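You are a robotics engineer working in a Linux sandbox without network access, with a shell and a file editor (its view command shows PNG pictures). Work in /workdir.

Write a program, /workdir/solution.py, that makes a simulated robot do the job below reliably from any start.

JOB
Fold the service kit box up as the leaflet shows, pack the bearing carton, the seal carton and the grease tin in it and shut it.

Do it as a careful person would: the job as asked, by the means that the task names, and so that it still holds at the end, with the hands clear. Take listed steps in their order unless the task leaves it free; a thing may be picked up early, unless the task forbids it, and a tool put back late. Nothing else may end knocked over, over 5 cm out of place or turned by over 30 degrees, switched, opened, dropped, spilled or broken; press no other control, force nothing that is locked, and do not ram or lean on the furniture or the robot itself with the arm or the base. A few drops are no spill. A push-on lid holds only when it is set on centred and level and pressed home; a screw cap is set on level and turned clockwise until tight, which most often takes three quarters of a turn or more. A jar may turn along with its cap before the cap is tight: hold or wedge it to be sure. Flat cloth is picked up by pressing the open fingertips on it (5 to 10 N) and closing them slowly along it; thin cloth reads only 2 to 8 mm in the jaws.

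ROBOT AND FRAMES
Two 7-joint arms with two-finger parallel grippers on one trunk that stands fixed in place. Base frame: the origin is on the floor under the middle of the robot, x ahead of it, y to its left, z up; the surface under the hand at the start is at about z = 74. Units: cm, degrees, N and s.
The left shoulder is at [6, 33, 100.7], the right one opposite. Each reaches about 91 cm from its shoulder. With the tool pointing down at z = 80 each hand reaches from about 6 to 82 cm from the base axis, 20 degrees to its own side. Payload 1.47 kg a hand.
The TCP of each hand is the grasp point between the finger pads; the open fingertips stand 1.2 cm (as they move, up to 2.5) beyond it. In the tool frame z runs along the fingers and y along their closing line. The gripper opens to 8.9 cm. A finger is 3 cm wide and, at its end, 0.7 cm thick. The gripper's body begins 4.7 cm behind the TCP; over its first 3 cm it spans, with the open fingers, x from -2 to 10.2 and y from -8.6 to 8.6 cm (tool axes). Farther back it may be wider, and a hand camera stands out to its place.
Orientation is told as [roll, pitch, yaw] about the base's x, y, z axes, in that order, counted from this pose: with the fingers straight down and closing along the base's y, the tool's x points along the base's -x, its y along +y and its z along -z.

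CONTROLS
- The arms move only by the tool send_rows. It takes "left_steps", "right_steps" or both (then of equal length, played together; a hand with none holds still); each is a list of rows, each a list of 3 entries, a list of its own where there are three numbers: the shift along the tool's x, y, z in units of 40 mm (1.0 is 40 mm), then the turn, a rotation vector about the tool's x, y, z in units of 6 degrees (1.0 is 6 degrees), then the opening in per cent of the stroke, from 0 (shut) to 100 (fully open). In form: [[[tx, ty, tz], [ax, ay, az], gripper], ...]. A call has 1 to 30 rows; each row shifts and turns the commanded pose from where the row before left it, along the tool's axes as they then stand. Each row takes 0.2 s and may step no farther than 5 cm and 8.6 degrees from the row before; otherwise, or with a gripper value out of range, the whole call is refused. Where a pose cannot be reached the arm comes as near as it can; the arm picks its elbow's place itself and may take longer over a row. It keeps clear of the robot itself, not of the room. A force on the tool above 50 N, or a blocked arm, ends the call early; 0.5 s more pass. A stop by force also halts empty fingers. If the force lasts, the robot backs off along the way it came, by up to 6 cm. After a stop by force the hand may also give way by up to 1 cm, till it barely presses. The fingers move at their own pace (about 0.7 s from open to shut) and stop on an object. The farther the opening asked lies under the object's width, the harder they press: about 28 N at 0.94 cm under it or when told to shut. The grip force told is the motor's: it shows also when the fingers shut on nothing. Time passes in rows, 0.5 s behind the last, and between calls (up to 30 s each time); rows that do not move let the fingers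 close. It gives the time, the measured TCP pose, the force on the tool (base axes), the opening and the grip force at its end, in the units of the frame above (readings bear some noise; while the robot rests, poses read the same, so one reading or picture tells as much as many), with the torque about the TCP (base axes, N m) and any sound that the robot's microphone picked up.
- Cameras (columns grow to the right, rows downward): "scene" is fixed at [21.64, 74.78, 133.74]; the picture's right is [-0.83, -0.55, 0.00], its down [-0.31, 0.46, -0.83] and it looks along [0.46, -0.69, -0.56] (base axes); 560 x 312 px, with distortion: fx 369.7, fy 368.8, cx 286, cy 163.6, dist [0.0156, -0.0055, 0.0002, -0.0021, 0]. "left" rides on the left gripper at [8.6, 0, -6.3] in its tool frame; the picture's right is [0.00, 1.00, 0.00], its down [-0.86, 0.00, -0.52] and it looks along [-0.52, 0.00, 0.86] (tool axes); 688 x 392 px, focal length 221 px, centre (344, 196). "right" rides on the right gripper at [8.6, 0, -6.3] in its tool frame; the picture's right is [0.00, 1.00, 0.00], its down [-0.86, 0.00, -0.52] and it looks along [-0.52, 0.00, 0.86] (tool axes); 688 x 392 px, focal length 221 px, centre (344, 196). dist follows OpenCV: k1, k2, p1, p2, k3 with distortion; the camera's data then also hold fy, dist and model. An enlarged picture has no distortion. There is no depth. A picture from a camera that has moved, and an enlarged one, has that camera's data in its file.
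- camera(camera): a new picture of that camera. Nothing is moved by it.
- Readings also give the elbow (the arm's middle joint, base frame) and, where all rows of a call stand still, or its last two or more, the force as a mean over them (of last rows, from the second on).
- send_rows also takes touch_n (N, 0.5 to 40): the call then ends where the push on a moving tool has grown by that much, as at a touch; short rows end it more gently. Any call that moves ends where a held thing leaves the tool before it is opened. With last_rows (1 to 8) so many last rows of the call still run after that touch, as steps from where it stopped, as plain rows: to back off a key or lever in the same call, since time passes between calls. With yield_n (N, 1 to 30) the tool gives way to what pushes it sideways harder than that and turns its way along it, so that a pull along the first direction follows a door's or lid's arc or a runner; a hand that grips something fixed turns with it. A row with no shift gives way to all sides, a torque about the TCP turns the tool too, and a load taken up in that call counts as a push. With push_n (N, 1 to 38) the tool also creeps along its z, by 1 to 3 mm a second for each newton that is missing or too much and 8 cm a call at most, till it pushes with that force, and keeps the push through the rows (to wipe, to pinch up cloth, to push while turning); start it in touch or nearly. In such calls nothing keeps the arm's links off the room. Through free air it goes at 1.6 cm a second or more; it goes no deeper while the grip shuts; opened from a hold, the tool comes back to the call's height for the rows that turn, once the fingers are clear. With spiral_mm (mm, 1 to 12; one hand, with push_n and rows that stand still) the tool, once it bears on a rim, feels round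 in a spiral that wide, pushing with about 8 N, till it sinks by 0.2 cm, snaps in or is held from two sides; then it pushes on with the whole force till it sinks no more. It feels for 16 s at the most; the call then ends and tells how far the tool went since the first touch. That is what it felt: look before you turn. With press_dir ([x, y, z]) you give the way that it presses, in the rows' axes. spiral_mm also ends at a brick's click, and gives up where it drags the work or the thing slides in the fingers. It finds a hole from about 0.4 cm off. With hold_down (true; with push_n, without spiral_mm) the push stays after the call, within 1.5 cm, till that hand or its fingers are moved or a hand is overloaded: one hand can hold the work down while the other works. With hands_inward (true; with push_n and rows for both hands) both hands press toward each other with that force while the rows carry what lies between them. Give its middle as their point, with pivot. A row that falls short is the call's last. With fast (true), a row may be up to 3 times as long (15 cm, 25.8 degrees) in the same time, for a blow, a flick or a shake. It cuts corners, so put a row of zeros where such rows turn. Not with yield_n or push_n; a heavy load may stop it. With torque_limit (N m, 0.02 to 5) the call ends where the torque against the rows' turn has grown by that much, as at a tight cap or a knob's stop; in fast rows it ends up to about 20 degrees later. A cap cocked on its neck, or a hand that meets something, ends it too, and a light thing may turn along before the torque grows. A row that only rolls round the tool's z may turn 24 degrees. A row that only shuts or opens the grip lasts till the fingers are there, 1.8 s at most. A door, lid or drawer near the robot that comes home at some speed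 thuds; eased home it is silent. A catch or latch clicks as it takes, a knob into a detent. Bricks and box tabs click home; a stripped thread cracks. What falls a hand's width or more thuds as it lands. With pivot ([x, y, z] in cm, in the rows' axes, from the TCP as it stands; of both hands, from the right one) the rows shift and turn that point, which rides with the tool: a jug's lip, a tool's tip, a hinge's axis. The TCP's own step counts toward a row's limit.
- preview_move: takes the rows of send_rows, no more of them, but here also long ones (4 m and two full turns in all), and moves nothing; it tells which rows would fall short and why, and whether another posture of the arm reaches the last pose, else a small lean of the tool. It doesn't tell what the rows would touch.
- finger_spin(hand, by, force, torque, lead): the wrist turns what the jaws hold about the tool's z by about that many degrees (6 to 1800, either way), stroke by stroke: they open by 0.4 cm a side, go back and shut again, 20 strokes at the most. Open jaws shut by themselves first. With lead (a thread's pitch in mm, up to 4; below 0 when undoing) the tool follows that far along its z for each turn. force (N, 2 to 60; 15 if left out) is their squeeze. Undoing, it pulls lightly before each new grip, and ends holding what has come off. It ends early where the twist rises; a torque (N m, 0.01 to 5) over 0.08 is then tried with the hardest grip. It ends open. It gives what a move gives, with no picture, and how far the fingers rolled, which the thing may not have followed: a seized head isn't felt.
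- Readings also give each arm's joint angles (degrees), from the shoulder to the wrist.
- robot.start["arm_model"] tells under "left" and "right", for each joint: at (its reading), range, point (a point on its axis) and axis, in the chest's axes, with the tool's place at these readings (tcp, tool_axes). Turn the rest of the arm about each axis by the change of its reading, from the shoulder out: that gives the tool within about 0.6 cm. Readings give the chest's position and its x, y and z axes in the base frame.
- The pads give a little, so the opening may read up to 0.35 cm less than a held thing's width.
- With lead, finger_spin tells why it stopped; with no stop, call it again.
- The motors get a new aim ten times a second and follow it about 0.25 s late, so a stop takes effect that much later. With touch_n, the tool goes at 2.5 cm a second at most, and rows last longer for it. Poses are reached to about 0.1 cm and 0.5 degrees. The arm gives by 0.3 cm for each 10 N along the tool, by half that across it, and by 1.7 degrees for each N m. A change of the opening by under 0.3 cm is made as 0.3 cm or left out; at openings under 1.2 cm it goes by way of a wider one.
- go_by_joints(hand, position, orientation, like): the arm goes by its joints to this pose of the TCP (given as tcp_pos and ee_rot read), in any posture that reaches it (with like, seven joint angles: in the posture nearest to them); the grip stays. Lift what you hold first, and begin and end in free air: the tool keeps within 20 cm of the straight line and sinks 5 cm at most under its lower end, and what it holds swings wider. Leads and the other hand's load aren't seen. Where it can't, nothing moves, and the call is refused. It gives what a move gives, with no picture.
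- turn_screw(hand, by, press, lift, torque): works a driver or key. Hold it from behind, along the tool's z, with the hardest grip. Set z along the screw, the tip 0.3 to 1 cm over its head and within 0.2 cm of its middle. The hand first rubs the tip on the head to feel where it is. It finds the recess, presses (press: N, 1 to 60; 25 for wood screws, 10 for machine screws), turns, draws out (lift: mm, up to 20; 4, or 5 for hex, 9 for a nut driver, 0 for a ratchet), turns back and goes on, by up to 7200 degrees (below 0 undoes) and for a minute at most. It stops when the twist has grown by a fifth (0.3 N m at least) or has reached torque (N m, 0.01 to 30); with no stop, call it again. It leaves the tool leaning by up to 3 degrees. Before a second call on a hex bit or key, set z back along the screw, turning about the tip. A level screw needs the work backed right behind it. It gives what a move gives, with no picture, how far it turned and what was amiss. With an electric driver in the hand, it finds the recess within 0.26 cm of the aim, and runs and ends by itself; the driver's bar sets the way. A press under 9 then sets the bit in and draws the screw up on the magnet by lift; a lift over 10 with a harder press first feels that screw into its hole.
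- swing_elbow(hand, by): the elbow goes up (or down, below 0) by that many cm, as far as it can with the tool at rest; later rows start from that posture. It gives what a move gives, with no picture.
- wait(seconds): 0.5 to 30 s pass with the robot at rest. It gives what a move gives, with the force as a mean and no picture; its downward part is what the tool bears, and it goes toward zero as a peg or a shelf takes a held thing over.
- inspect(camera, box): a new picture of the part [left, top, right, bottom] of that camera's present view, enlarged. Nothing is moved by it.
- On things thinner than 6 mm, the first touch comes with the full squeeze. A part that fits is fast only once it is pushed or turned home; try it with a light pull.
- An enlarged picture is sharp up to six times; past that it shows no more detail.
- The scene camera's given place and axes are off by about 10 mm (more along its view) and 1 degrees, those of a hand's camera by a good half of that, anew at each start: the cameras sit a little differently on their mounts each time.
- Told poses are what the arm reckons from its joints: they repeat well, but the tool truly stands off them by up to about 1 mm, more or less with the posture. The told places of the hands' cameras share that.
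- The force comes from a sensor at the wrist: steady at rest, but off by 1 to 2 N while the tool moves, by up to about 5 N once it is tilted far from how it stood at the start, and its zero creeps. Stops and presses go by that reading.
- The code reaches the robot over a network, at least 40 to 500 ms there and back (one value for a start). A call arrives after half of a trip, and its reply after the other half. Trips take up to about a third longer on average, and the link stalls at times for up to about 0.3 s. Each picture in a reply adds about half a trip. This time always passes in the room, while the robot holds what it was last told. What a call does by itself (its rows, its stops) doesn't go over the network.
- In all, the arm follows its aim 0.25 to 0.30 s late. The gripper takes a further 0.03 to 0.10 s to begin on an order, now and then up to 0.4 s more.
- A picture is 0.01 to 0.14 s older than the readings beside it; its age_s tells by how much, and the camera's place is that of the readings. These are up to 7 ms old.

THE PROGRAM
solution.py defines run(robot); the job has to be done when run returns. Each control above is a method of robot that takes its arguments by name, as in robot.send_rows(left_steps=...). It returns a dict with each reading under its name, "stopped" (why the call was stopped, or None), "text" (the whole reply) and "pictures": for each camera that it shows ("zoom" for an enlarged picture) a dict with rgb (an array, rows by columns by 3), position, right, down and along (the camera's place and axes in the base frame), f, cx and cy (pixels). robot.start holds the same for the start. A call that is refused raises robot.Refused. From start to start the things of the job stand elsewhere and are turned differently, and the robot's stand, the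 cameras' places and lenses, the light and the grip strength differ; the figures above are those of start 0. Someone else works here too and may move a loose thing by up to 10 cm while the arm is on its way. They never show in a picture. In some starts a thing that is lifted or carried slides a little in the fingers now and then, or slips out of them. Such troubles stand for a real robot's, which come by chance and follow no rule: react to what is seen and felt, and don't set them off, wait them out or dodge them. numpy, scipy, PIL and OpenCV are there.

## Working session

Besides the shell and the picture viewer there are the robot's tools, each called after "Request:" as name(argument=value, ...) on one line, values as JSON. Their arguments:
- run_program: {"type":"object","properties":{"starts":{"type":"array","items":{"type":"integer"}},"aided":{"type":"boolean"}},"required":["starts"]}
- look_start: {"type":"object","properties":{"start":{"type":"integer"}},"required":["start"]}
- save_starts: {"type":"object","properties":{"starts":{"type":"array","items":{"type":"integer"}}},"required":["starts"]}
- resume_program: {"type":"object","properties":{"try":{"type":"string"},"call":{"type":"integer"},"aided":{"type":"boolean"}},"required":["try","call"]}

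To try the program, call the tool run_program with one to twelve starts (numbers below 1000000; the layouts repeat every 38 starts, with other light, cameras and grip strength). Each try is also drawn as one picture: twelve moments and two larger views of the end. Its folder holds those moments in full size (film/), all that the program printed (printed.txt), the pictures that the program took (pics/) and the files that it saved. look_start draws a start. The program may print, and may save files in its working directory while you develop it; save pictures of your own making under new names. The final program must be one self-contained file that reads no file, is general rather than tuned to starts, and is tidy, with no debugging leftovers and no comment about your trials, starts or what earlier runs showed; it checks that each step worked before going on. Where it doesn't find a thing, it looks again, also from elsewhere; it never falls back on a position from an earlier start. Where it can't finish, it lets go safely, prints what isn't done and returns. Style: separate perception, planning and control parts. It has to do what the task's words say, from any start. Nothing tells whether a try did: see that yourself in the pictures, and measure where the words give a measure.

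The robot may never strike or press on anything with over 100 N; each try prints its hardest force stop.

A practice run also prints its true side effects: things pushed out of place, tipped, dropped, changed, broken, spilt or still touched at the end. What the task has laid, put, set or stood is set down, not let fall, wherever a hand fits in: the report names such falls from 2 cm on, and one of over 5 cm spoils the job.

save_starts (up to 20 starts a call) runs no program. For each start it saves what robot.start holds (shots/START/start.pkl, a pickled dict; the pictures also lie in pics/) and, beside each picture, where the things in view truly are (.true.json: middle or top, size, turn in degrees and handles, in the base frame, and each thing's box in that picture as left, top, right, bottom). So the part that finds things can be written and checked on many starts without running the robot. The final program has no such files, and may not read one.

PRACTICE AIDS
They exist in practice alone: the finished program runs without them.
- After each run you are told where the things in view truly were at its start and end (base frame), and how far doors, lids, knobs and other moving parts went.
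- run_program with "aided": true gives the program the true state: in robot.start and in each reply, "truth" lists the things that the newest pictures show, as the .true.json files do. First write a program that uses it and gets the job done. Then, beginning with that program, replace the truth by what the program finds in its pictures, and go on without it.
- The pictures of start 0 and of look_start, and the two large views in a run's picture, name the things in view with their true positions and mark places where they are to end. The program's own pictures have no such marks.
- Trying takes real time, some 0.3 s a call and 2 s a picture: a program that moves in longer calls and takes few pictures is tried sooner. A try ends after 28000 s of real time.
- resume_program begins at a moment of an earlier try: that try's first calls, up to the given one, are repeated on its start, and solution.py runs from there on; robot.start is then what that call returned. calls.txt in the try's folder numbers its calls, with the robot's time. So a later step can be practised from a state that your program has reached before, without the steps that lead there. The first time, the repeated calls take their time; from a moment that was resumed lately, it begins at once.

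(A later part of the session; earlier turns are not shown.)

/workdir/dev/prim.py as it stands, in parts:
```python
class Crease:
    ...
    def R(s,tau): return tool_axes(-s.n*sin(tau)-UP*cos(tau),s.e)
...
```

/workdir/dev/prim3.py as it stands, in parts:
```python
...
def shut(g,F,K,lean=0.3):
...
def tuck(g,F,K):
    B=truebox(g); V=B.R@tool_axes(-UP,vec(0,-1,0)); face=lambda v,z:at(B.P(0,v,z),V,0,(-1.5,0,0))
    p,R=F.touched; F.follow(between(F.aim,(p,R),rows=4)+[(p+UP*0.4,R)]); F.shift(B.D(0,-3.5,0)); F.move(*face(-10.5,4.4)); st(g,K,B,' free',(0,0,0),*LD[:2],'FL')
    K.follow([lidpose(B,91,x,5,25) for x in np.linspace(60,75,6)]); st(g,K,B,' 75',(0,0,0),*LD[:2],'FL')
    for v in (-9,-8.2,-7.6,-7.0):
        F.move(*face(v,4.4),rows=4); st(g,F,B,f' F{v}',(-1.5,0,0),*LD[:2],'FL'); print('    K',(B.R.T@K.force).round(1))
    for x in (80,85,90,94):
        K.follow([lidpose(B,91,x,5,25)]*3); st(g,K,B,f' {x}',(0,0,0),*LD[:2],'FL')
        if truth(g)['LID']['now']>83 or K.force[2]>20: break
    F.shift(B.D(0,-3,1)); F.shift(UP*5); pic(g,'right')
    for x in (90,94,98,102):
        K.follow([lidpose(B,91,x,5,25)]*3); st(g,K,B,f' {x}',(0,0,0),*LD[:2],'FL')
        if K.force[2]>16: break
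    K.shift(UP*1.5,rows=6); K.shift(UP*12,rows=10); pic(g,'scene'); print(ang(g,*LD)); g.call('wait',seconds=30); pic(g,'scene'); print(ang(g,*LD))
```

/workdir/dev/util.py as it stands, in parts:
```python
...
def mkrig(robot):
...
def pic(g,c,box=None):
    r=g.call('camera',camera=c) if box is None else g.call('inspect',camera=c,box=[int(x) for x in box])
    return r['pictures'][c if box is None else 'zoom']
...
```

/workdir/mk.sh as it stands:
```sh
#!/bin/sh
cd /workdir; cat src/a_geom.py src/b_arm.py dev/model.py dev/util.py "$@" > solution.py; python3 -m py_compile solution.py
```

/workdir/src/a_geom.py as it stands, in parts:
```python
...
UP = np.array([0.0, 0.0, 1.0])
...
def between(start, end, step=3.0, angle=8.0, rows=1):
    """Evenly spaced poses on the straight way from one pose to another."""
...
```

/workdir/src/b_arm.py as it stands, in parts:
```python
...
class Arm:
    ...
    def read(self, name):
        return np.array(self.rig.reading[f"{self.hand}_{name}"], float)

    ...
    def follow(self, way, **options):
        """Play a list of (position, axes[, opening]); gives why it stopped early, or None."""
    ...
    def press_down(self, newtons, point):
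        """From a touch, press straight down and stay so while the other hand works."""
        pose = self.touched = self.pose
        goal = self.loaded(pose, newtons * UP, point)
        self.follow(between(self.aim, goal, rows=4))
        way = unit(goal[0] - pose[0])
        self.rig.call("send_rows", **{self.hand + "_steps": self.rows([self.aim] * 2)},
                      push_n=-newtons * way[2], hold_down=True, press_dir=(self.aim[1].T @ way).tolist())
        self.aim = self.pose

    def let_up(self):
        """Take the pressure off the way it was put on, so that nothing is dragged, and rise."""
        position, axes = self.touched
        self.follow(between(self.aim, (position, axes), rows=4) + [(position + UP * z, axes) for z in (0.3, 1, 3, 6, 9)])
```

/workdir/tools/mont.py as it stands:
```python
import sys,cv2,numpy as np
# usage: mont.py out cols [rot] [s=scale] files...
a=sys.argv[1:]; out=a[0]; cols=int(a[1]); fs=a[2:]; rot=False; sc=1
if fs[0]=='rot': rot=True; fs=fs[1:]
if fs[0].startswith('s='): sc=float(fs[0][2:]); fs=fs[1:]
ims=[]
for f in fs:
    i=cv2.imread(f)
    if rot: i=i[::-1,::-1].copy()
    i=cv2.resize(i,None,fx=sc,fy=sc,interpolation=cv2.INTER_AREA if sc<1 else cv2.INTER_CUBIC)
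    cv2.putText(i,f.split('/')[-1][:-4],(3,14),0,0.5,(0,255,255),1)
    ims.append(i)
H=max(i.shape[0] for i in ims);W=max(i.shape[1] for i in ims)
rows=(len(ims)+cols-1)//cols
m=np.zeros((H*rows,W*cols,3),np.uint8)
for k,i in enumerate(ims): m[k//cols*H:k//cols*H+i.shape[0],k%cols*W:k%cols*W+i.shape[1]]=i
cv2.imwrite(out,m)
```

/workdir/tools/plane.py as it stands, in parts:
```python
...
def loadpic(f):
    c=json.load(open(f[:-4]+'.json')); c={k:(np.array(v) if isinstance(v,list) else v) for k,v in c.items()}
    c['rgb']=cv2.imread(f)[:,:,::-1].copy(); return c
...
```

```bash
cd /workdir; python3 - <<'EOF'
s=open('src/b_arm.py').read()
s=s.replace('''press_dir=(self.aim[1].T @ way).tolist())
        self.aim = self.pose
''','''press_dir=(self.aim[1].T @ way).tolist())
''')
s=s.replace('''    def let_up(self):''','''    def let_up(self, rise=9.0):''').replace('''[(position + UP * z, axes) for z in (0.3, 1, 3, 6, 9)])''','''[(position + UP * min(z, rise), axes) for z in (0.3, 1, 3, 6, 9)])
        self.aim = self.pose''')
open('src/b_arm.py','w').write(s)
s=open('dev/prim3.py').read()
s=s.replace("p,R=F.touched; F.follow(between(F.aim,(p,R),rows=4)+[(p+UP*0.4,R)]); ","F.let_up(0.6); ")
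open('dev/prim3.py','w').write(s)
EOF
cat > dev/f17.py <<'EOF'
def run(robot):
    g=mkrig(robot); F,K=g.arms['right'],g.arms['left']
    pic(g,'scene'); shut(g,F,K)
EOF
./mk.sh dev/prim.py dev/prim2.py dev/prim3.py dev/f17.py;  grep camera runs/057_start33/calls.txt | tail -6
```

```text
455 826.0 s camera
503 906.2 s camera
518 938.6 s camera
532 956.0 s camera
539 965.6 s camera
541 996.4 s camera
```

Request:
resume_program(try="057_start33", call=503, aided=true)

```text
start 33: the program ran to its end; ended at 995 s after 40 calls; force stops 0; side effects: none; picture: runs/058_start33/film.png
truly, at the start (base frame, cm): service kit box middle [53.2, -4.5, 74.1], turned -7.0 degrees; bearing carton middle [48.8, -34.0, 74.8], turned 114.0 degrees; service kit box inside top [53.3, -4.3, 74.3], turned -7.0 degrees; seal carton middle [58.8, -47.4, 74.8], turned 176.0 degrees; grease tin middle [73.7, 26.6, 74.9], turned 94.0 degrees; service kit box left back ear middle [43.5, 6.8, 74.1], turned to 0.0 degrees (shut 90.0, open 0.0); service kit box left lid wing middle [45.5, 16.5, 74.1], turned to 0.0 degrees (shut 90.0, open 0.0); service kit box left side middle [42.3, -3.1, 74.1], turned to 0.0 degrees (shut 90.0, open 0.0); service kit box back wall middle [54.4, 5.6, 74.1], turned to -0.0 degrees (shut 90.0, open 0.0); service kit box lid middle [55.6, 15.0, 74.1], turned to 0.0 degrees (shut 90.0, open 0.0); service kit box left front ear middle [41.1, -13.2, 74.1], turned to 0.0 degrees (shut 90.0, open 0.0); service kit box inner wall middle [51.5, -18.9, 74.1], turned to 0.0 degrees (shut 90.0, open 0.0); service kit box wall top middle [51.8, -16.7, 74.1], turned to 0.0 degrees (shut 90.0, open 0.0); service kit box front wall middle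 [52.1, -14.5, 74.1], turned to -0.0 degrees (shut 90.0, open 0.0); service kit box lid flap middle [56.6, 24.1, 74.1], turned to 0.0 degrees (shut 90.0, open 0.0); service kit box right lid wing middle [65.7, 14.1, 74.1], turned to 0.0 degrees (shut 90.0, open 0.0)
truly, at the end (base frame, cm): service kit box middle [50.3, -4.7, 74.1], turned -8.0 degrees; service kit box inside top [50.3, -4.5, 74.3], turned -8.0 degrees; service kit box wall top middle [49.2, -12.5, 78.0], turned to 88.3 degrees (shut 90.0, open 0.0); service kit box front wall middle [49.2, -12.8, 76.1], turned to 89.2 degrees (shut 90.0, open 0.0); service kit box inner wall middle [49.3, -12.1, 76.1], turned to 90.6 degrees (shut 90.0, open 0.0); service kit box lid flap middle [49.3, -11.7, 75.8], turned to 86.7 degrees (shut 90.0, open 0.0); service kit box lid middle [50.3, -4.1, 77.6], turned to 93.2 degrees (shut 90.0, open 0.0); service kit box left lid wing middle [42.0, -3.2, 76.2], turned to 100.9 degrees (shut 90.0, open 0.0); service kit box back wall middle [51.4, 3.4, 76.1], turned to 89.3 degrees (shut 90.0, open 0.0); service kit box right lid wing middle [58.7, -5.4, 76.2], turned to 101.0 degrees (shut 90.0, open 0.0); service kit box left side middle [41.2, -3.5, 76.1], turned to 89.3 degrees (shut 90.0, open 0.0); service kit box right side middle [59.4, -5.9, 76.1], turned to 89.2 degrees (shut 90.0, open 0.0); service kit box left back ear middle [44.4, 4.0, 76.1], turned to 89.4 degrees (shut 90.0, open 0.0); service kit box right back ear middle [58.2, 2.2, 76.1], turned to 89.4 degrees (shut 90.0, open 0.0); leaflet middle [90.1, -3.4, 87.3], turned -72.0 degrees
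truly, parts that move: service kit box left back ear turns from 90 (shut) to 0 (open) degrees: 0 at the start, 0 to 90.1 on the way, 89.4 at the end; service kit box left lid wing turns from 90 (shut) to 0 (open) degrees: 0 at the start, 0 to 101 on the way, 100.9 at the end; service kit box left side turns from 90 (shut) to 0 (open) degrees: 0 at the start, 0 to 90.5 on the way, 89.3 at the end; service kit box back wall turns from 90 (shut) to 0 (open) degrees: -0 at the start, -0.1 to 90.7 on the way, 89.3 at the end; service kit box lid turns from 90 (shut) to 0 (open) degrees: 0 at the start, -1.5 to 93.2 on the way, 93.2 at the end; service kit box left front ear turns from 90 (shut) to 0 (open) degrees: 0 at the start, 0 to 0 on the way, 0 at the end; service kit box inner wall turns from 90 (shut) to 0 (open) degrees: 0 at the start, 0 to 90.6 on the way, 90.6 at the end; service kit box wall top turns from 90 (shut) to 0 (open) degrees: 0 at the start, 0 to 88.4 on the way, 88.3 at the end
 lid l tip [0.01 3.77 6.75] F [0.4 0.7 1.6] w 0.0  | BW=90.7 LID=59.5 LBE=90.1 FL=41.2 box [50.1, -4.6, 74.1] -8.0
 free l tip [0.01 3.71 6.73] F [-0.1  0.1  1.4] w 0.0  | BW=90.7 LID=59.9 FL=41.2 box [50.1, -4.6, 74.1] -8.0
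 75 l tip [0.01 3.36 5.65] F [-0.1  0.7  3.3] w 0.0  | BW=90.7 LID=74.2 FL=41.2 box [50.1, -4.6, 74.1] -8.0
 F-9 r tip [ 0.07 -9.13  4.45] F [ 1.6 -3.4  0.8] w 0.0  | BW=90.4 LID=73.7 FL=49.0 box [50.1, -4.6, 74.1] -8.0
    K [-0.7  1.4  4.5]
 F-8.2 r tip [ 0.07 -8.43  4.41] F [ 1.3 -4.9  0.8] w 0.0  | BW=89.9 LID=71.9 FL=66.6 box [50.1, -4.6, 74.1] -8.0
    K [-2.1  2.9  6.8]
 F-7.6 r tip [ 0.04 -7.9   4.35] F [ 2.2 -5.2  0.5] w 0.0  | BW=89.8 LID=70.7 FL=78.0 box [50.1, -4.6, 74.1] -8.0
    K [-2.7  3.5  8.1]
 F-7.0 r tip [ 0.04 -7.32  4.34] F [ 2.3 -5.5  1. ] w 0.0  | BW=89.8 LID=69.7 FL=90.0 box [50.1, -4.6, 74.1] -8.0
    K [-3.4  4.2  9.1]
 80 l tip [0.08 3.41 5.81] F [-4.   4.4 12.2] w 0.0  | BW=90.7 LID=71.0 FL=93.4 box [50.2, -4.6, 74.1] -8.0
 85 l tip [0.08 3.28 5.43] F [-3.2  3.8 10. ] w 0.0  | BW=90.7 LID=77.8 FL=96.7 box [50.2, -4.6, 74.1] -8.0
 90 l tip [0.1  3.25 5.21] F [-3.9  3.9 11.5] w 0.0  | BW=90.7 LID=81.4 FL=94.7 box [50.2, -4.6, 74.1] -8.0
 94 l tip [0.17 3.18 5.03] F [-4.5  4.9 13.5] w 0.0  | BW=90.7 LID=84.4 FL=93.9 box [50.2, -4.6, 74.1] -8.0
 90 l tip [0.03 3.03 4.68] F [ 0.3 -0.4  1.2] w 0.0  | BW=89.6 LID=91.8 FL=88.3 box [50.2, -4.6, 74.1] -8.0
 94 l tip [0.05 3.03 4.65] F [-1.6  0.4  5.6] w 0.0  | BW=89.6 LID=91.9 FL=88.1 box [50.2, -4.6, 74.1] -8.0
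 98 l tip [0.07 2.97 4.57] F [-2.5  1.6  8.9] w 0.0  | BW=89.7 LID=92.7 FL=87.3 box [50.2, -4.6, 74.1] -8.0
 102 l tip [0.12 2.95 4.54] F [-3.5  1.5 12.9] w 0.0  | BW=89.7 LID=92.8 FL=87.3 box [50.3, -4.7, 74.1] -8.0
BW=89.3 LID=93.2 LW=100.9 RW=101.0 FL=86.7 LBE=89.4 RBE=89.4 box [50.3, -4.7, 74.1] -8.0
BW=89.3 LID=93.2 LW=100.9 RW=101.0 FL=86.7 LBE=89.4 RBE=89.4 box [50.3, -4.7, 74.1] -8.0
```

View /workdir/runs/058_start33/film.png

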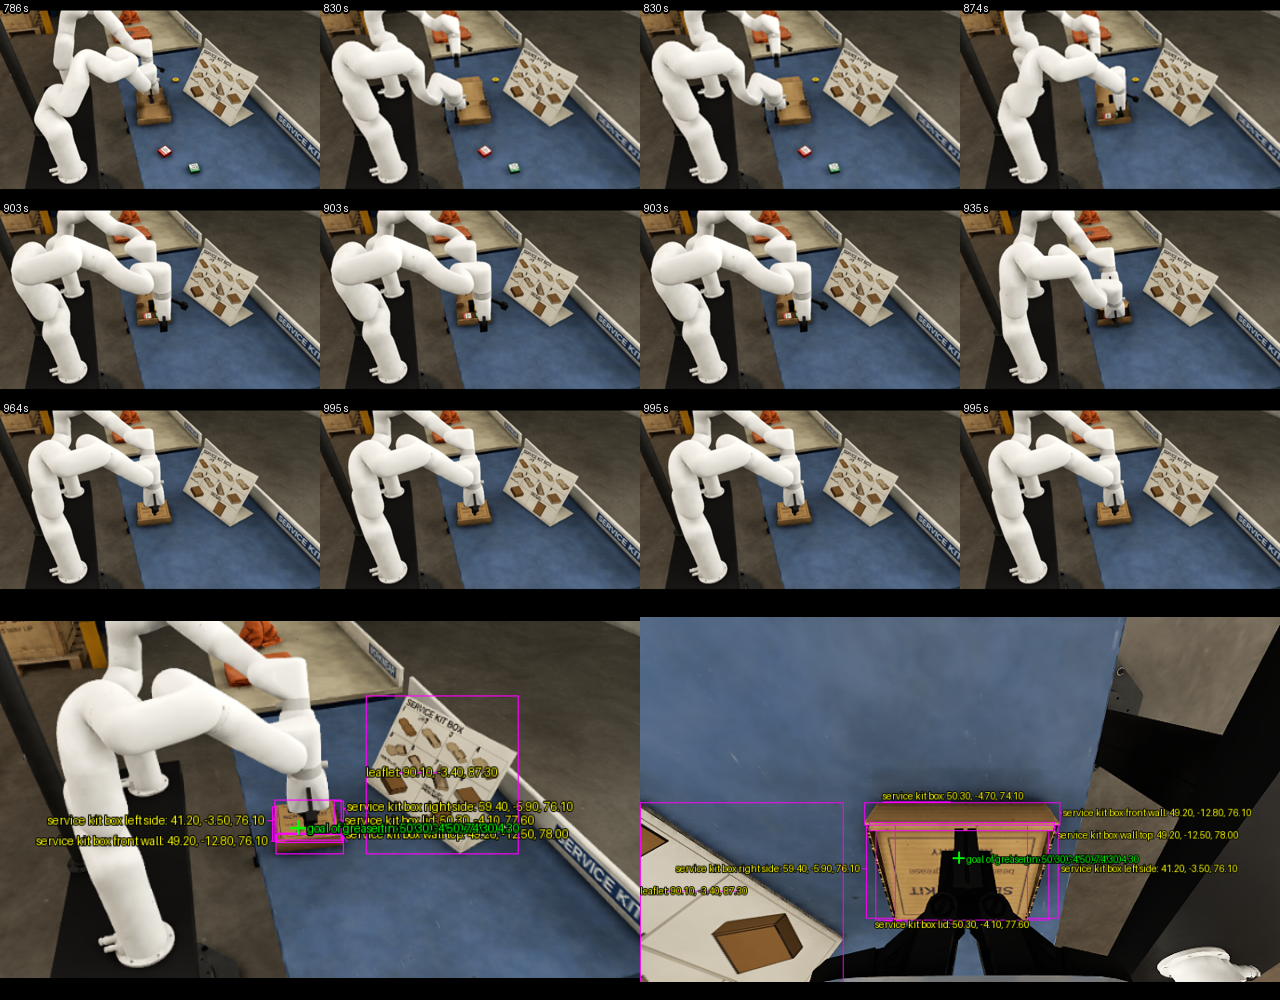

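```bash
cd /workdir; cat tools/plane.py | head -40; python3 - <<'EOF'
import pickle,numpy as np,json,glob
from scipy.spatial.transform import Rotation as Ro
P=json.load(open('tools/poses.json'))
for s in range(38):
    d=pickle.load(open(f'shots/{s}/start.pkl','rb'))
    o=[]
    for h in ('left','right'):
        p=d['pictures'][h]; R=Ro.from_euler('xyz',d[h+'_ee_rot'],degrees=True).as_matrix()@np.diag([-1,1,-1.])
        o.append(f"{p['rgb'].shape[:2]} f{p['f']:.0f} {np.round(R.T@(np.array(p['position'])-d[h+'_tcp_pos']),1)} {np.round(R.T@p['along'],2)} {p.get('dist','')} {[k for k in p if k not in ('rgb','position','right','down','along','f','cx','cy','age_s','dist')]}")
    T={}
    for f in glob.glob(f'shots/{s}/pics/*.true.json'):
        t=json.load(open(f))
        for x in (t if isinstance(t,list) else t.get('things',t)): T[x['name']]=x
    if s<5 or s%8==0: print(s,o[0],'|',o[1][:24],d['chest position'],T['service kit box']['centre'][2])
EOF
```

```text
import json,cv2,numpy as np
def loadpic(f):
    c=json.load(open(f[:-4]+'.json')); c={k:(np.array(v) if isinstance(v,list) else v) for k,v in c.items()}
    c['rgb']=cv2.imread(f)[:,:,::-1].copy(); return c
def proj(c,P):
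    d=P-c['position']; z=d@c['along']
    return np.stack([c['cx']+c['f']*(d@c['right'])/z,c['cy']+c['f']*(d@c['down'])/z],-1)
def ortho(c,o,ex,ey,xr,yr,s):
    xs=np.arange(xr[0],xr[1],1/s);ys=np.arange(yr[1],yr[0],-1/s)
    P=np.array(o)+xs[None,:,None]*np.array(ex)+ys[:,None,None]*np.array(ey)
    uv=(proj(c,P)-0.5).astype(np.float32)
    return cv2.remap(c['rgb'],uv[...,0],uv[...,1],cv2.INTER_CUBIC)
def grid(im,xr,yr,s,step=1,col=(0,255,0)):
    ov=im.copy()
    for x in np.arange(np.ceil(xr[0]),xr[1],step):
        X=int(round((x-xr[0])*s)); cv2.line(ov,(X,0),(X,im.shape[0]),col,1)
    for y in np.arange(np.ceil(yr[0]),yr[1],step):
        Y=int(round((yr[1]-y)*s)); cv2.line(ov,(0,Y),(im.shape[1],Y),col,1)
    im=cv2.addWeighted(ov,.3,im,.7,0)
    for x in np.arange(np.ceil(xr[0]),xr[1],step): cv2.putText(im,'%g'%x,(int((x-xr[0])*s)-4,10),0,.33,(255,0,0),1)
    for y in np.arange(np.ceil(yr[0]),yr[1],step): cv2.putText(im,'%g'%y,(0,int((yr[1]-y)*s)+4),0,.33,(255,0,0),1)
    return im
0 (392, 688) f221 [ 8.6 -0.1 -6.3] [-0.52  0.    0.86]  [] | (392, 688) f221 [ 8.6  0 [0.01, 0.01, 100.7] 74.1
1 (392, 688) f221 [ 8.7  0.1 -6.3] [-0.52  0.    0.86]  [] | (392, 688) f221 [ 8.6 -0 [-0.01, 0.0, 100.72] 74.1
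2 (392, 688) f221 [ 8.5  0.1 -6.4] [-0.52 -0.    0.86]  [] | (392, 688) f221 [ 8.7 -0 [-0.01, -0.01, 100.71] 74.1
3 (392, 688) f221 [ 8.6 -0.1 -6.3] [-0.52  0.    0.86]  [] | (392, 688) f221 [ 8.6  0 [-0.0, 0.0, 100.7] 74.1
4 (392, 688) f221 [ 8.6 -0.1 -6.3] [-0.52 -0.    0.86]  [] | (392, 688) f221 [ 8.6  0 [-0.0, 0.0, 100.7] 74.1
8 (392, 688) f221 [ 8.7  0.  -6.3] [-0.52 -0.    0.86]  [] | (392, 688) f221 [ 8.5  0 [0.01, 0.0, 100.71] 74.1
16 (392, 688) f221 [ 8.6  0.1 -6.3] [-0.52  0.    0.86]  [] | (392, 688) f221 [ 8.6 -0 [-0.01, -0.0, 100.7] 74.1
24 (392, 688) f221 [ 8.6 -0.1 -6.3] [-0.52  0.    0.86]  [] | (392, 688) f221 [ 8.6  0 [0.01, 0.0, 100.69] 74.1
32 (392, 688) f221 [ 8.7  0.1 -6.4] [-0.52  0.    0.86]  [] | (392, 688) f221 [ 8.6 -0 [0.01, -0.0, 100.7] 74.1
```

```bash
cd /workdir; python3 tools/mont.py v/m.png 3 s=0.62 shots/0/pics/000_left.png shots/4/pics/000_left.png shots/9/pics/000_right.png shots/15/pics/000_right.png shots/18/pics/000_left.png shots/23/pics/000_left.png shots/27/pics/000_right.png shots/30/pics/000_right.png shots/36/pics/000_left.png; ls runs/05[0-8]*/pics/*.png runs/046*/pics/*.png | grep -v scene | tr '\n' ' '; cat runs/058_start33/pics/$(ls runs/058_start33/pics | grep right.json | head -1)
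```

```text
runs/046_start33/pics/320_right.png runs/046_start33/pics/337_right.png runs/046_start33/pics/355_right.png runs/050_start33/pics/387_left.png runs/050_start33/pics/406_left.png runs/050_start33/pics/424_left.png runs/050_start33/pics/443_left.png runs/051_start33/pics/445_left.png runs/051_start33/pics/455_left.png runs/051_start33/pics/473_left.png runs/051_start33/pics/491_left.png runs/051_start33/pics/507_left.png runs/052_start33/pics/509_left.png runs/052_start33/pics/529_left.png runs/052_start33/pics/536_right.png runs/052_start33/pics/549_right.png runs/052_start33/pics/552_right.png runs/053_start33/pics/510_left.png runs/053_start33/pics/541_left.png runs/053_start33/pics/548_right.png runs/053_start33/pics/555_right.png runs/053_start33/pics/558_right.png runs/054_start33/pics/559_right.png runs/054_start33/pics/562_right.png runs/055_start33/pics/566_left.png runs/055_start33/pics/567_right.png runs/056_start33/pics/585_right.png runs/057_start33/pics/600_right.png runs/058_start33/pics/604_right.png {"position": [47.56, -24.55, 93.22], "right": [-0.9918, 0.1273, -0.0026], "down": [0.1075, 0.8488, 0.5176], "along": [0.068, 0.5132, -0.8556], "f": 220.9, "cx": 344.0, "cy": 196.0, "age_s": 0.035}
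```

View /workdir/v/m.png

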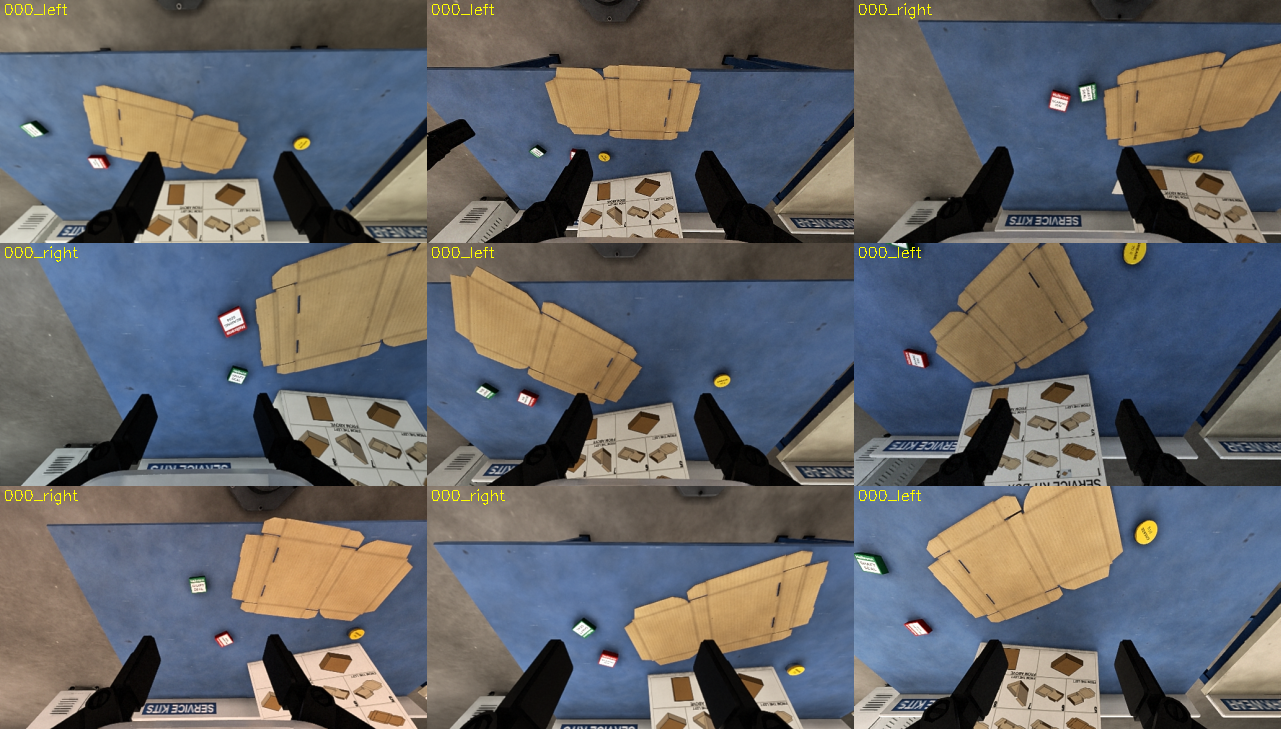

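```bash
cd /workdir; python3 tools/mont.py v/m.png 2 s=0.93 runs/046_start33/pics/320_right.png runs/046_start33/pics/337_right.png runs/050_start33/pics/387_left.png runs/051_start33/pics/507_left.png runs/053_start33/pics/541_left.png runs/058_start33/pics/604_right.png
```

```text
(no output)
```

View /workdir/v/m.png

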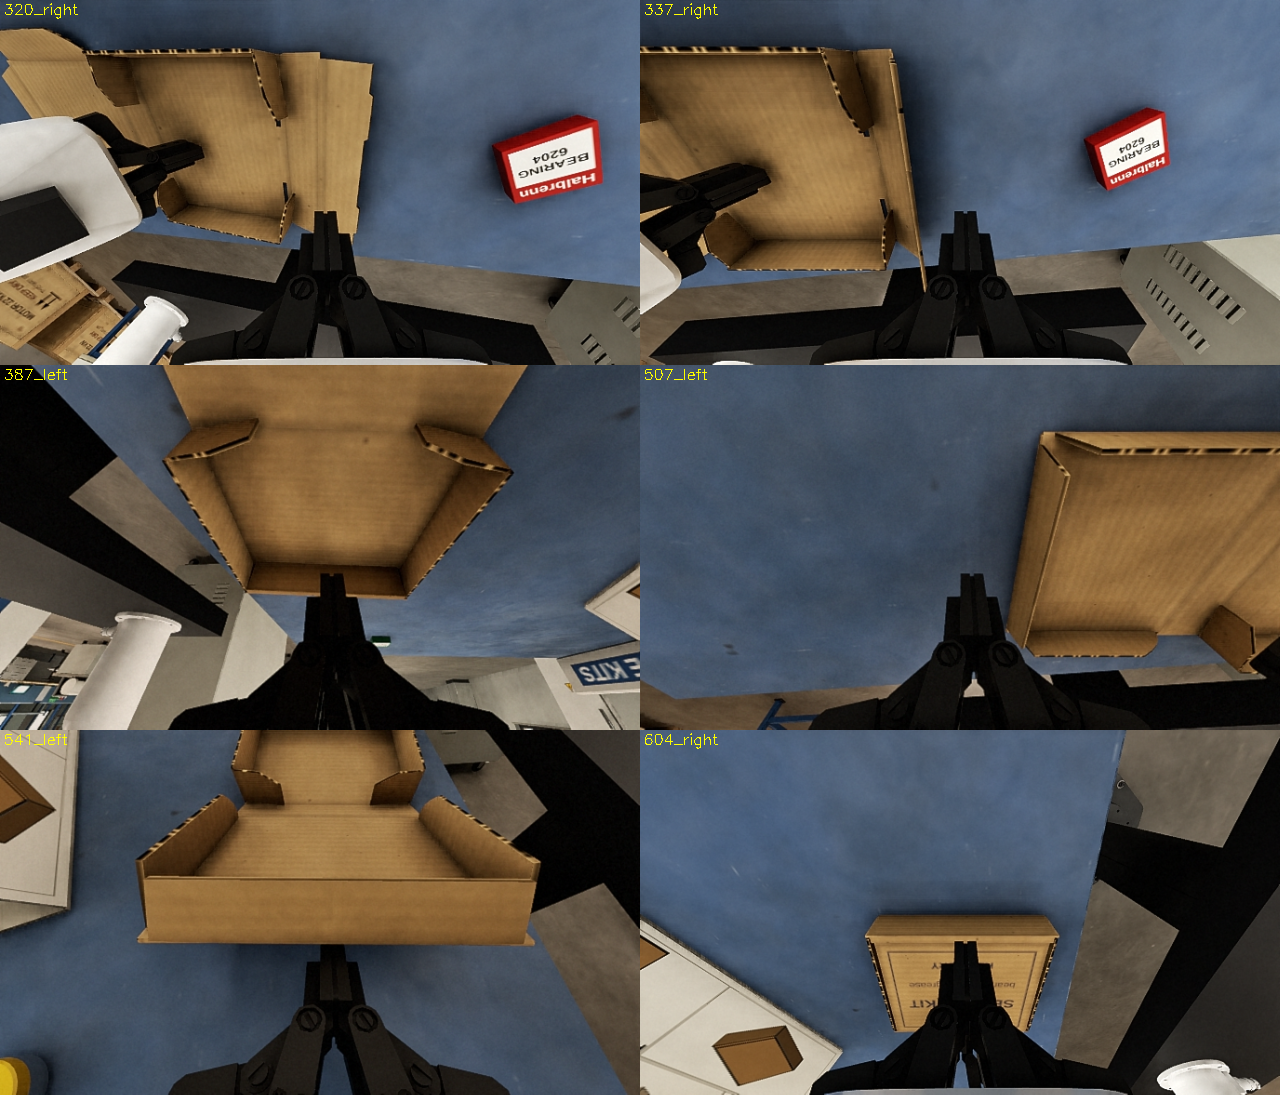

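```bash
cd /workdir; cat > /tmp/col.py <<'EOF'
import pickle,numpy as np,json,glob,cv2,sys
sys.path.insert(0,'tools'); from plane import *
S={}
for s in range(38):
  for h in ('left','right'):
    f=f'shots/{s}/pics/000_{h}.png'; c=loadpic(f); t=json.load(open(f[:-4]+'.true.json')); t=t if isinstance(t,list) else t['things']
    im=c['rgb'].astype(float); R,G,B=im[...,0],im[...,1],im[...,2]
    def add(n,px):
        if len(px)>8: S.setdefault(n,[]).append(np.median(px,0))
    add('table',im[(B-R)/(B+R+1)>0.15])
    for x in t:
        l,tp,r,b=x['box']; p=im[max(tp,0):b,max(l,0):r].reshape(-1,3); r_,g_,b_=p.T
        if x['name']=='service kit box': add('card',p[(r_-b_)>30])
        if x['name']=='bearing carton': add('red',p[(r_>1.8*g_)&(r_>50)]); add('white',p[p.min(1)>140])
        if x['name']=='seal carton': add('green',p[(g_>1.2*r_)&(g_>b_)&(g_>30)])
        if x['name']=='grease tin': add('yellow',p[(r_>2*b_)&(r_>120)])
for n,v in S.items():
    v=np.array(v); R,G,B=v.T
    f=lambda a:f"{a.min():.2f}..{np.median(a):.2f}..{a.max():.2f}"
    print(n,len(v),np.median(v,0),'R',f(R),'B/R',f(B/R),'G/R',f(G/R),'B/G',f(B/G))
EOF
python3 /tmp/col.py; cat shots/0/pics/000_left.true.json | python3 -c "
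import json,sys
t=json.load(sys.stdin); t=t if isinstance(t,list) else t['things']
print([x for x in t if 'leaf' in x['name']])"; ls runs/00[1-9]*/pics/*zoom*.png 2>/dev/null | head -20
```

```text
[]
runs/003_start0/pics/004_zoom.png
runs/003_start0/pics/005_zoom.png
runs/003_start0/pics/006_zoom.png
runs/003_start0/pics/007_zoom.png
runs/003_start0/pics/008_zoom.png
runs/003_start0/pics/009_zoom.png
runs/004_start0/pics/004_zoom.png
runs/004_start0/pics/005_zoom.png
runs/004_start0/pics/006_zoom.png
runs/004_start0/pics/007_zoom.png
runs/004_start0/pics/008_zoom.png
runs/004_start0/pics/009_zoom.png
runs/005_start0/pics/003_zoom.png
runs/005_start0/pics/004_zoom.png
runs/005_start0/pics/005_zoom.png
runs/005_start0/pics/006_zoom.png
runs/005_start0/pics/007_zoom.png
runs/005_start0/pics/008_zoom.png
runs/005_start0/pics/009_zoom.png
runs/005_start0/pics/010_zoom.pngTraceback (most recent call last):
  File "/tmp/col.py", line 12, in <module>
    l,tp,r,b=x['box']; p=im[max(tp,0):b,max(l,0):r].reshape(-1,3); r_,g_,b_=p.T
             ~^^^^^^^
KeyError: 'box'
```

```bash
cd /workdir && ls && cat mk.sh && wc -l src/* dev/*.py tools/*.py && cat src/a_geom.py
```

```text
__pycache__
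dev
mk.sh
pics
runs
shots
solution.py
src
start0
tools
v
#!/bin/sh
cd /workdir; cat src/a_geom.py src/b_arm.py dev/model.py dev/util.py "$@" > solution.py; python3 -m py_compile solution.py
  120 src/a_geom.py
  129 src/b_arm.py
  123 dev/base.py
   27 dev/e1.py
   14 dev/e10.py
   23 dev/e11.py
   14 dev/e12.py
   15 dev/e13.py
   41 dev/e2.py
   30 dev/e3.py
   18 dev/e4.py
   27 dev/e5.py
   13 dev/e6.py
   25 dev/e7.py
   13 dev/e8.py
   21 dev/e9.py
   16 dev/f1.py
   12 dev/f10.py
   10 dev/f11.py
    8 dev/f12.py
   20 dev/f13.py
   17 dev/f14.py
    7 dev/f15.py
   12 dev/f16.py
    3 dev/f17.py
    6 dev/f2.py
    6 dev/f3.py
   13 dev/f4.py
    8 dev/f5.py
    9 dev/f6.py
   26 dev/f7.py
   15 dev/f8.py
   11 dev/f9.py
    1 dev/model.py
   80 dev/prim.py
  128 dev/prim2.py
   67 dev/prim3.py
   59 dev/util.py
   20 tools/fitc.py
   34 tools/geo.py
   17 tools/mont.py
   22 tools/plane.py
   14 tools/summ.py
   14 tools/top.py
 1308 total
import re

import cv2
import numpy as np
from scipy.optimize import least_squares
from scipy.spatial.transform import Rotation

# ======================================================================
# Geometry helpers
# ======================================================================

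UP = np.array([0.0, 0.0, 1.0])
TOOL_DOWN = np.diag([-1.0, 1.0, -1.0])
STROKE = 8.88
TIP_THICKNESS = 0.6
TIP_HALF_WIDTH = 1.5


class Trouble(Exception):
    """A step could not be done."""


def vec(*values):
    return np.array(values, float)


def unit(v):
    v = np.asarray(v, float)
    return v / np.linalg.norm(v)


def sin(degrees):
    return np.sin(np.radians(degrees))


def cos(degrees):
    return np.cos(np.radians(degrees))


def wrap(degrees, period=360.0):
    return (degrees + period / 2) % period - period / 2


def turn(axis, degrees):
    return Rotation.from_rotvec(unit(axis) * np.radians(degrees)).as_matrix()


def rotvec(matrix):
    return Rotation.from_matrix(matrix).as_rotvec()


def tool_axes(along, camera_side):
    """Tool axes with the fingers along one direction and the camera toward another."""
    z = unit(along)
    x = unit(np.asarray(camera_side, float) - z * (z @ camera_side))
    return np.column_stack([x, np.cross(z, x), z])


def tip_length(opening):
    """How far the fingertips stand beyond the TCP at this opening."""
    spread = 3.546 - (STROKE - opening) / 2
    return np.sqrt(5.5 ** 2 - spread ** 2) - 3.004


def between(start, end, step=3.0, angle=8.0, rows=1):
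    """Evenly spaced poses on the straight way from one pose to another."""
    (p, a), (q, b) = start[:2], end[:2]
    spin = rotvec(a.T @ b)
    n = int(max(rows, np.ceil(np.linalg.norm(q - p) / step), np.ceil(np.degrees(np.linalg.norm(spin)) / angle)))
    return [(p + (q - p) * k / n, a @ Rotation.from_rotvec(spin * k / n).as_matrix()) + tuple(end[2:])
            for k in range(1, n + 1)]


class Kinematics:
    """One arm's joint model, used to choose plain elbow-up postures."""

    def __init__(self, model, chest, chest_axes):
        axes = np.array(chest_axes, float).T
        self.at = np.array(model["at"], float)
        self.range = np.array(model["range"], float)
        self.axis = [axes @ unit(a) for a in model["axis"]]
        self.point = [chest + axes @ p for p in model["point"]]
        self.tcp = chest + axes @ model["tcp"]
        self.tool = Rotation.from_matrix(axes @ np.array(model["tool_axes"], float).T).as_matrix()

    def chain(self, joints):
        """The tool's pose, and a point on each joint's axis with that axis."""
        rotation, shift, hinges = np.eye(3), np.zeros(3), []
        for axis, point, change in zip(self.axis, self.point, joints - self.at):
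            hinges.append((rotation @ point + shift, rotation @ axis))
            step = turn(axis, change)
            shift = shift + rotation @ (point - step @ point)
            rotation = rotation @ step
        return rotation @ self.tcp + shift, rotation @ self.tool, hinges

    def forward(self, joints):
        return self.chain(joints)[:2]

    def give(self, joints, force, torque):
        """Shift (cm) and turn (rad) of the tool under a force (N) and a torque (N m)."""
        tcp, axes, hinges = self.chain(joints)
        jacobian = np.array([np.concatenate([np.cross(a, tcp - p) / 100, a]) for p, a in hinges]).T
        motion = jacobian @ jacobian.T @ np.concatenate([force, torque]) / 950
        along = axes[:, 2] * (axes[:, 2] @ force)
        return 100 * motion[:3] + 0.027 * along + 0.019 * (force - along), motion[3:] + 0.028 * torque

    def posture(self, position, axes):
        """Joint angles that reach the pose with the elbow up, or None."""
        reach = position - 20 * axes[:, 2] - self.point[0]
        heading = np.degrees(np.arctan2(reach[1], reach[0]))
        camera = np.degrees(np.arctan2(axes[1, 0], axes[0, 0]))
        mirror = np.sign(self.axis[0][2])
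        seed = vec(mirror * heading, 15, 0, 125, 0, 40, mirror * np.clip(wrap(heading - camera), -165, 165))

        def error(joints):
            p, r = self.forward(joints)
            return np.concatenate([p - position, 20 * rotvec(r.T @ axes), 0.001 * (joints - seed)[[2, 4]]])

        fit = least_squares(error, seed, bounds=(self.range[:, 0] + 3, self.range[:, 1] - 3), max_nfev=60)
        return fit.x if np.abs(fit.fun[:6]).max() < 0.2 else None
```

```bash
cd /workdir && cat src/b_arm.py
```

```text
# ======================================================================
# Control: one arm
# ======================================================================

class Rig:
    """The robot with its latest readings and its two arms."""

    def __init__(self, robot):
        self.robot = robot
        self.reading = dict(robot.start)
        self.arms = {hand: Arm(self, hand) for hand in ("left", "right")}

    def call(self, control, **arguments):
        reply = getattr(self.robot, control)(**arguments)
        self.reading.update(reply)
        for hand, arm in self.arms.items():
            if f"({hand} hand)" in (reply["stopped"] or "") and hand + "_steps" not in arguments:
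                arm.aim = arm.pose
        return reply


class Arm:
    """One arm. It keeps the pose last asked for, since rows count from there."""

    def __init__(self, rig, hand):
        self.rig, self.hand = rig, hand
        start = rig.reading
        self.side = 1.0 if hand == "left" else -1.0
        self.model = Kinematics(start["arm_model"][hand], np.array(start["chest position"]), start["chest axes"])
        self.aim = self.pose
        self.opening = min(self.width, STROKE)

    def read(self, name):
        return np.array(self.rig.reading[f"{self.hand}_{name}"], float)

    @property
    def pose(self):
        return self.read("tcp_pos"), Rotation.from_euler("xyz", self.read("ee_rot"), degrees=True).as_matrix() @ TOOL_DOWN

    @property
    def force(self):
        return self.read("contact_force")

    @property
    def width(self):
        return float(self.read("width"))

    @property
    def tip(self):
        position, axes = self.pose
        return position + axes[:, 2] * tip_length(self.width)

    def rows(self, way):
        (p, a), opening, rows = self.aim, self.opening, []
        for q, b, *rest in way:
            opening = rest[0] if rest else opening
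            rows.append([(a.T @ (q - p) / 4).tolist(), (np.degrees(rotvec(a.T @ b)) / 6).tolist(),
                         float(np.clip(100 * opening / STROKE, 0, 100))])
            p, a = q, b
        return rows

    def follow(self, way, **options):
        """Play a list of (position, axes[, opening]); gives why it stopped early, or None."""
        way = [pose for start, end in zip([self.aim] + way, way) for pose in between(start, end, 4.5, 8.4)]
        for first in range(0, len(way), 30):
            part = way[first:first + 30]
            rows = self.rows(part)
            stopped = self.rig.call("send_rows", **{self.hand + "_steps": rows}, **options)["stopped"]
            if not stopped:
                self.aim, self.opening = tuple(part[-1][:2]), rows[-1][2] * STROKE / 100
                continue
            found = re.search(r"in row (\d+)", stopped)
            row = min(int(found.group(1)), len(part)) - 1 if found else len(part) - 1
            self.opening = rows[row][2] * STROKE / 100
            before, after = (self.aim if row == 0 else part[row - 1]), part[row]
            line = after[0] - before[0]
            if "row's line" in stopped and line @ line > 1e-8:
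                share = (self.pose[0] - before[0]) @ line / (line @ line)
                spin = rotvec(before[1].T @ after[1]) * np.clip(share, 0, 1)
                self.aim = before[0] + line * share, before[1] @ Rotation.from_rotvec(spin).as_matrix()
            else:
                self.aim = self.pose
            return stopped
        return None

    def move(self, position, axes=None, opening=None, step=3.0, rows=1, **options):
        end = (np.asarray(position, float), self.aim[1] if axes is None else axes,
               self.opening if opening is None else opening)
        return self.follow(between(self.aim, end, step, rows=rows), **options)

    def shift(self, by, **options):
        return self.move(self.aim[0] + by, **options)

    def travel(self, position, axes):
        """Go through free air to a pose, in the plain posture."""
        posture = self.model.posture(position, axes)
        if posture is None:
            raise Trouble(f"the {self.hand} hand cannot reach {np.round(position, 1)}")
        angles = Rotation.from_matrix(axes @ TOOL_DOWN).as_euler("xyz", degrees=True)
        reply = self.rig.call("go_by_joints", hand=self.hand, position=position.tolist(),
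                              orientation=angles.tolist(), like=posture.tolist())
        self.aim = self.pose if reply["stopped"] else (position, axes)
        return reply["stopped"]

    def loaded(self, pose, force, point):
        """What to ask for so that the tool stands at a pose while a force bears on a point of it."""
        shift, spin = self.model.give(self.read("joint angles"), force, np.cross(point - pose[0], force) / 100)
        return (pose[0] - shift, Rotation.from_rotvec(-spin).as_matrix() @ pose[1]) + tuple(pose[2:])

    def touch(self, by, newtons=3.0, step=0.2):
        """Move until something is felt; tells whether it was."""
        return self.shift(by, step=step, touch_n=newtons) is not None

    def press_down(self, newtons, point):
        """From a touch, press straight down and stay so while the other hand works."""
        pose = self.touched = self.pose
        goal = self.loaded(pose, newtons * UP, point)
        self.follow(between(self.aim, goal, rows=4))
        way = unit(goal[0] - pose[0])
        self.rig.call("send_rows", **{self.hand + "_steps": self.rows([self.aim] * 2)},
                      push_n=-newtons * way[2], hold_down=True, press_dir=(self.aim[1].T @ way).tolist())

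    def let_up(self, rise=9.0):
        """Take the pressure off the way it was put on, so that nothing is dragged, and rise."""
        position, axes = self.touched
        self.follow(between(self.aim, (position, axes), rows=4) + [(position + UP * min(z, rise), axes) for z in (0.3, 1, 3, 6, 9)])
        self.aim = self.pose
```

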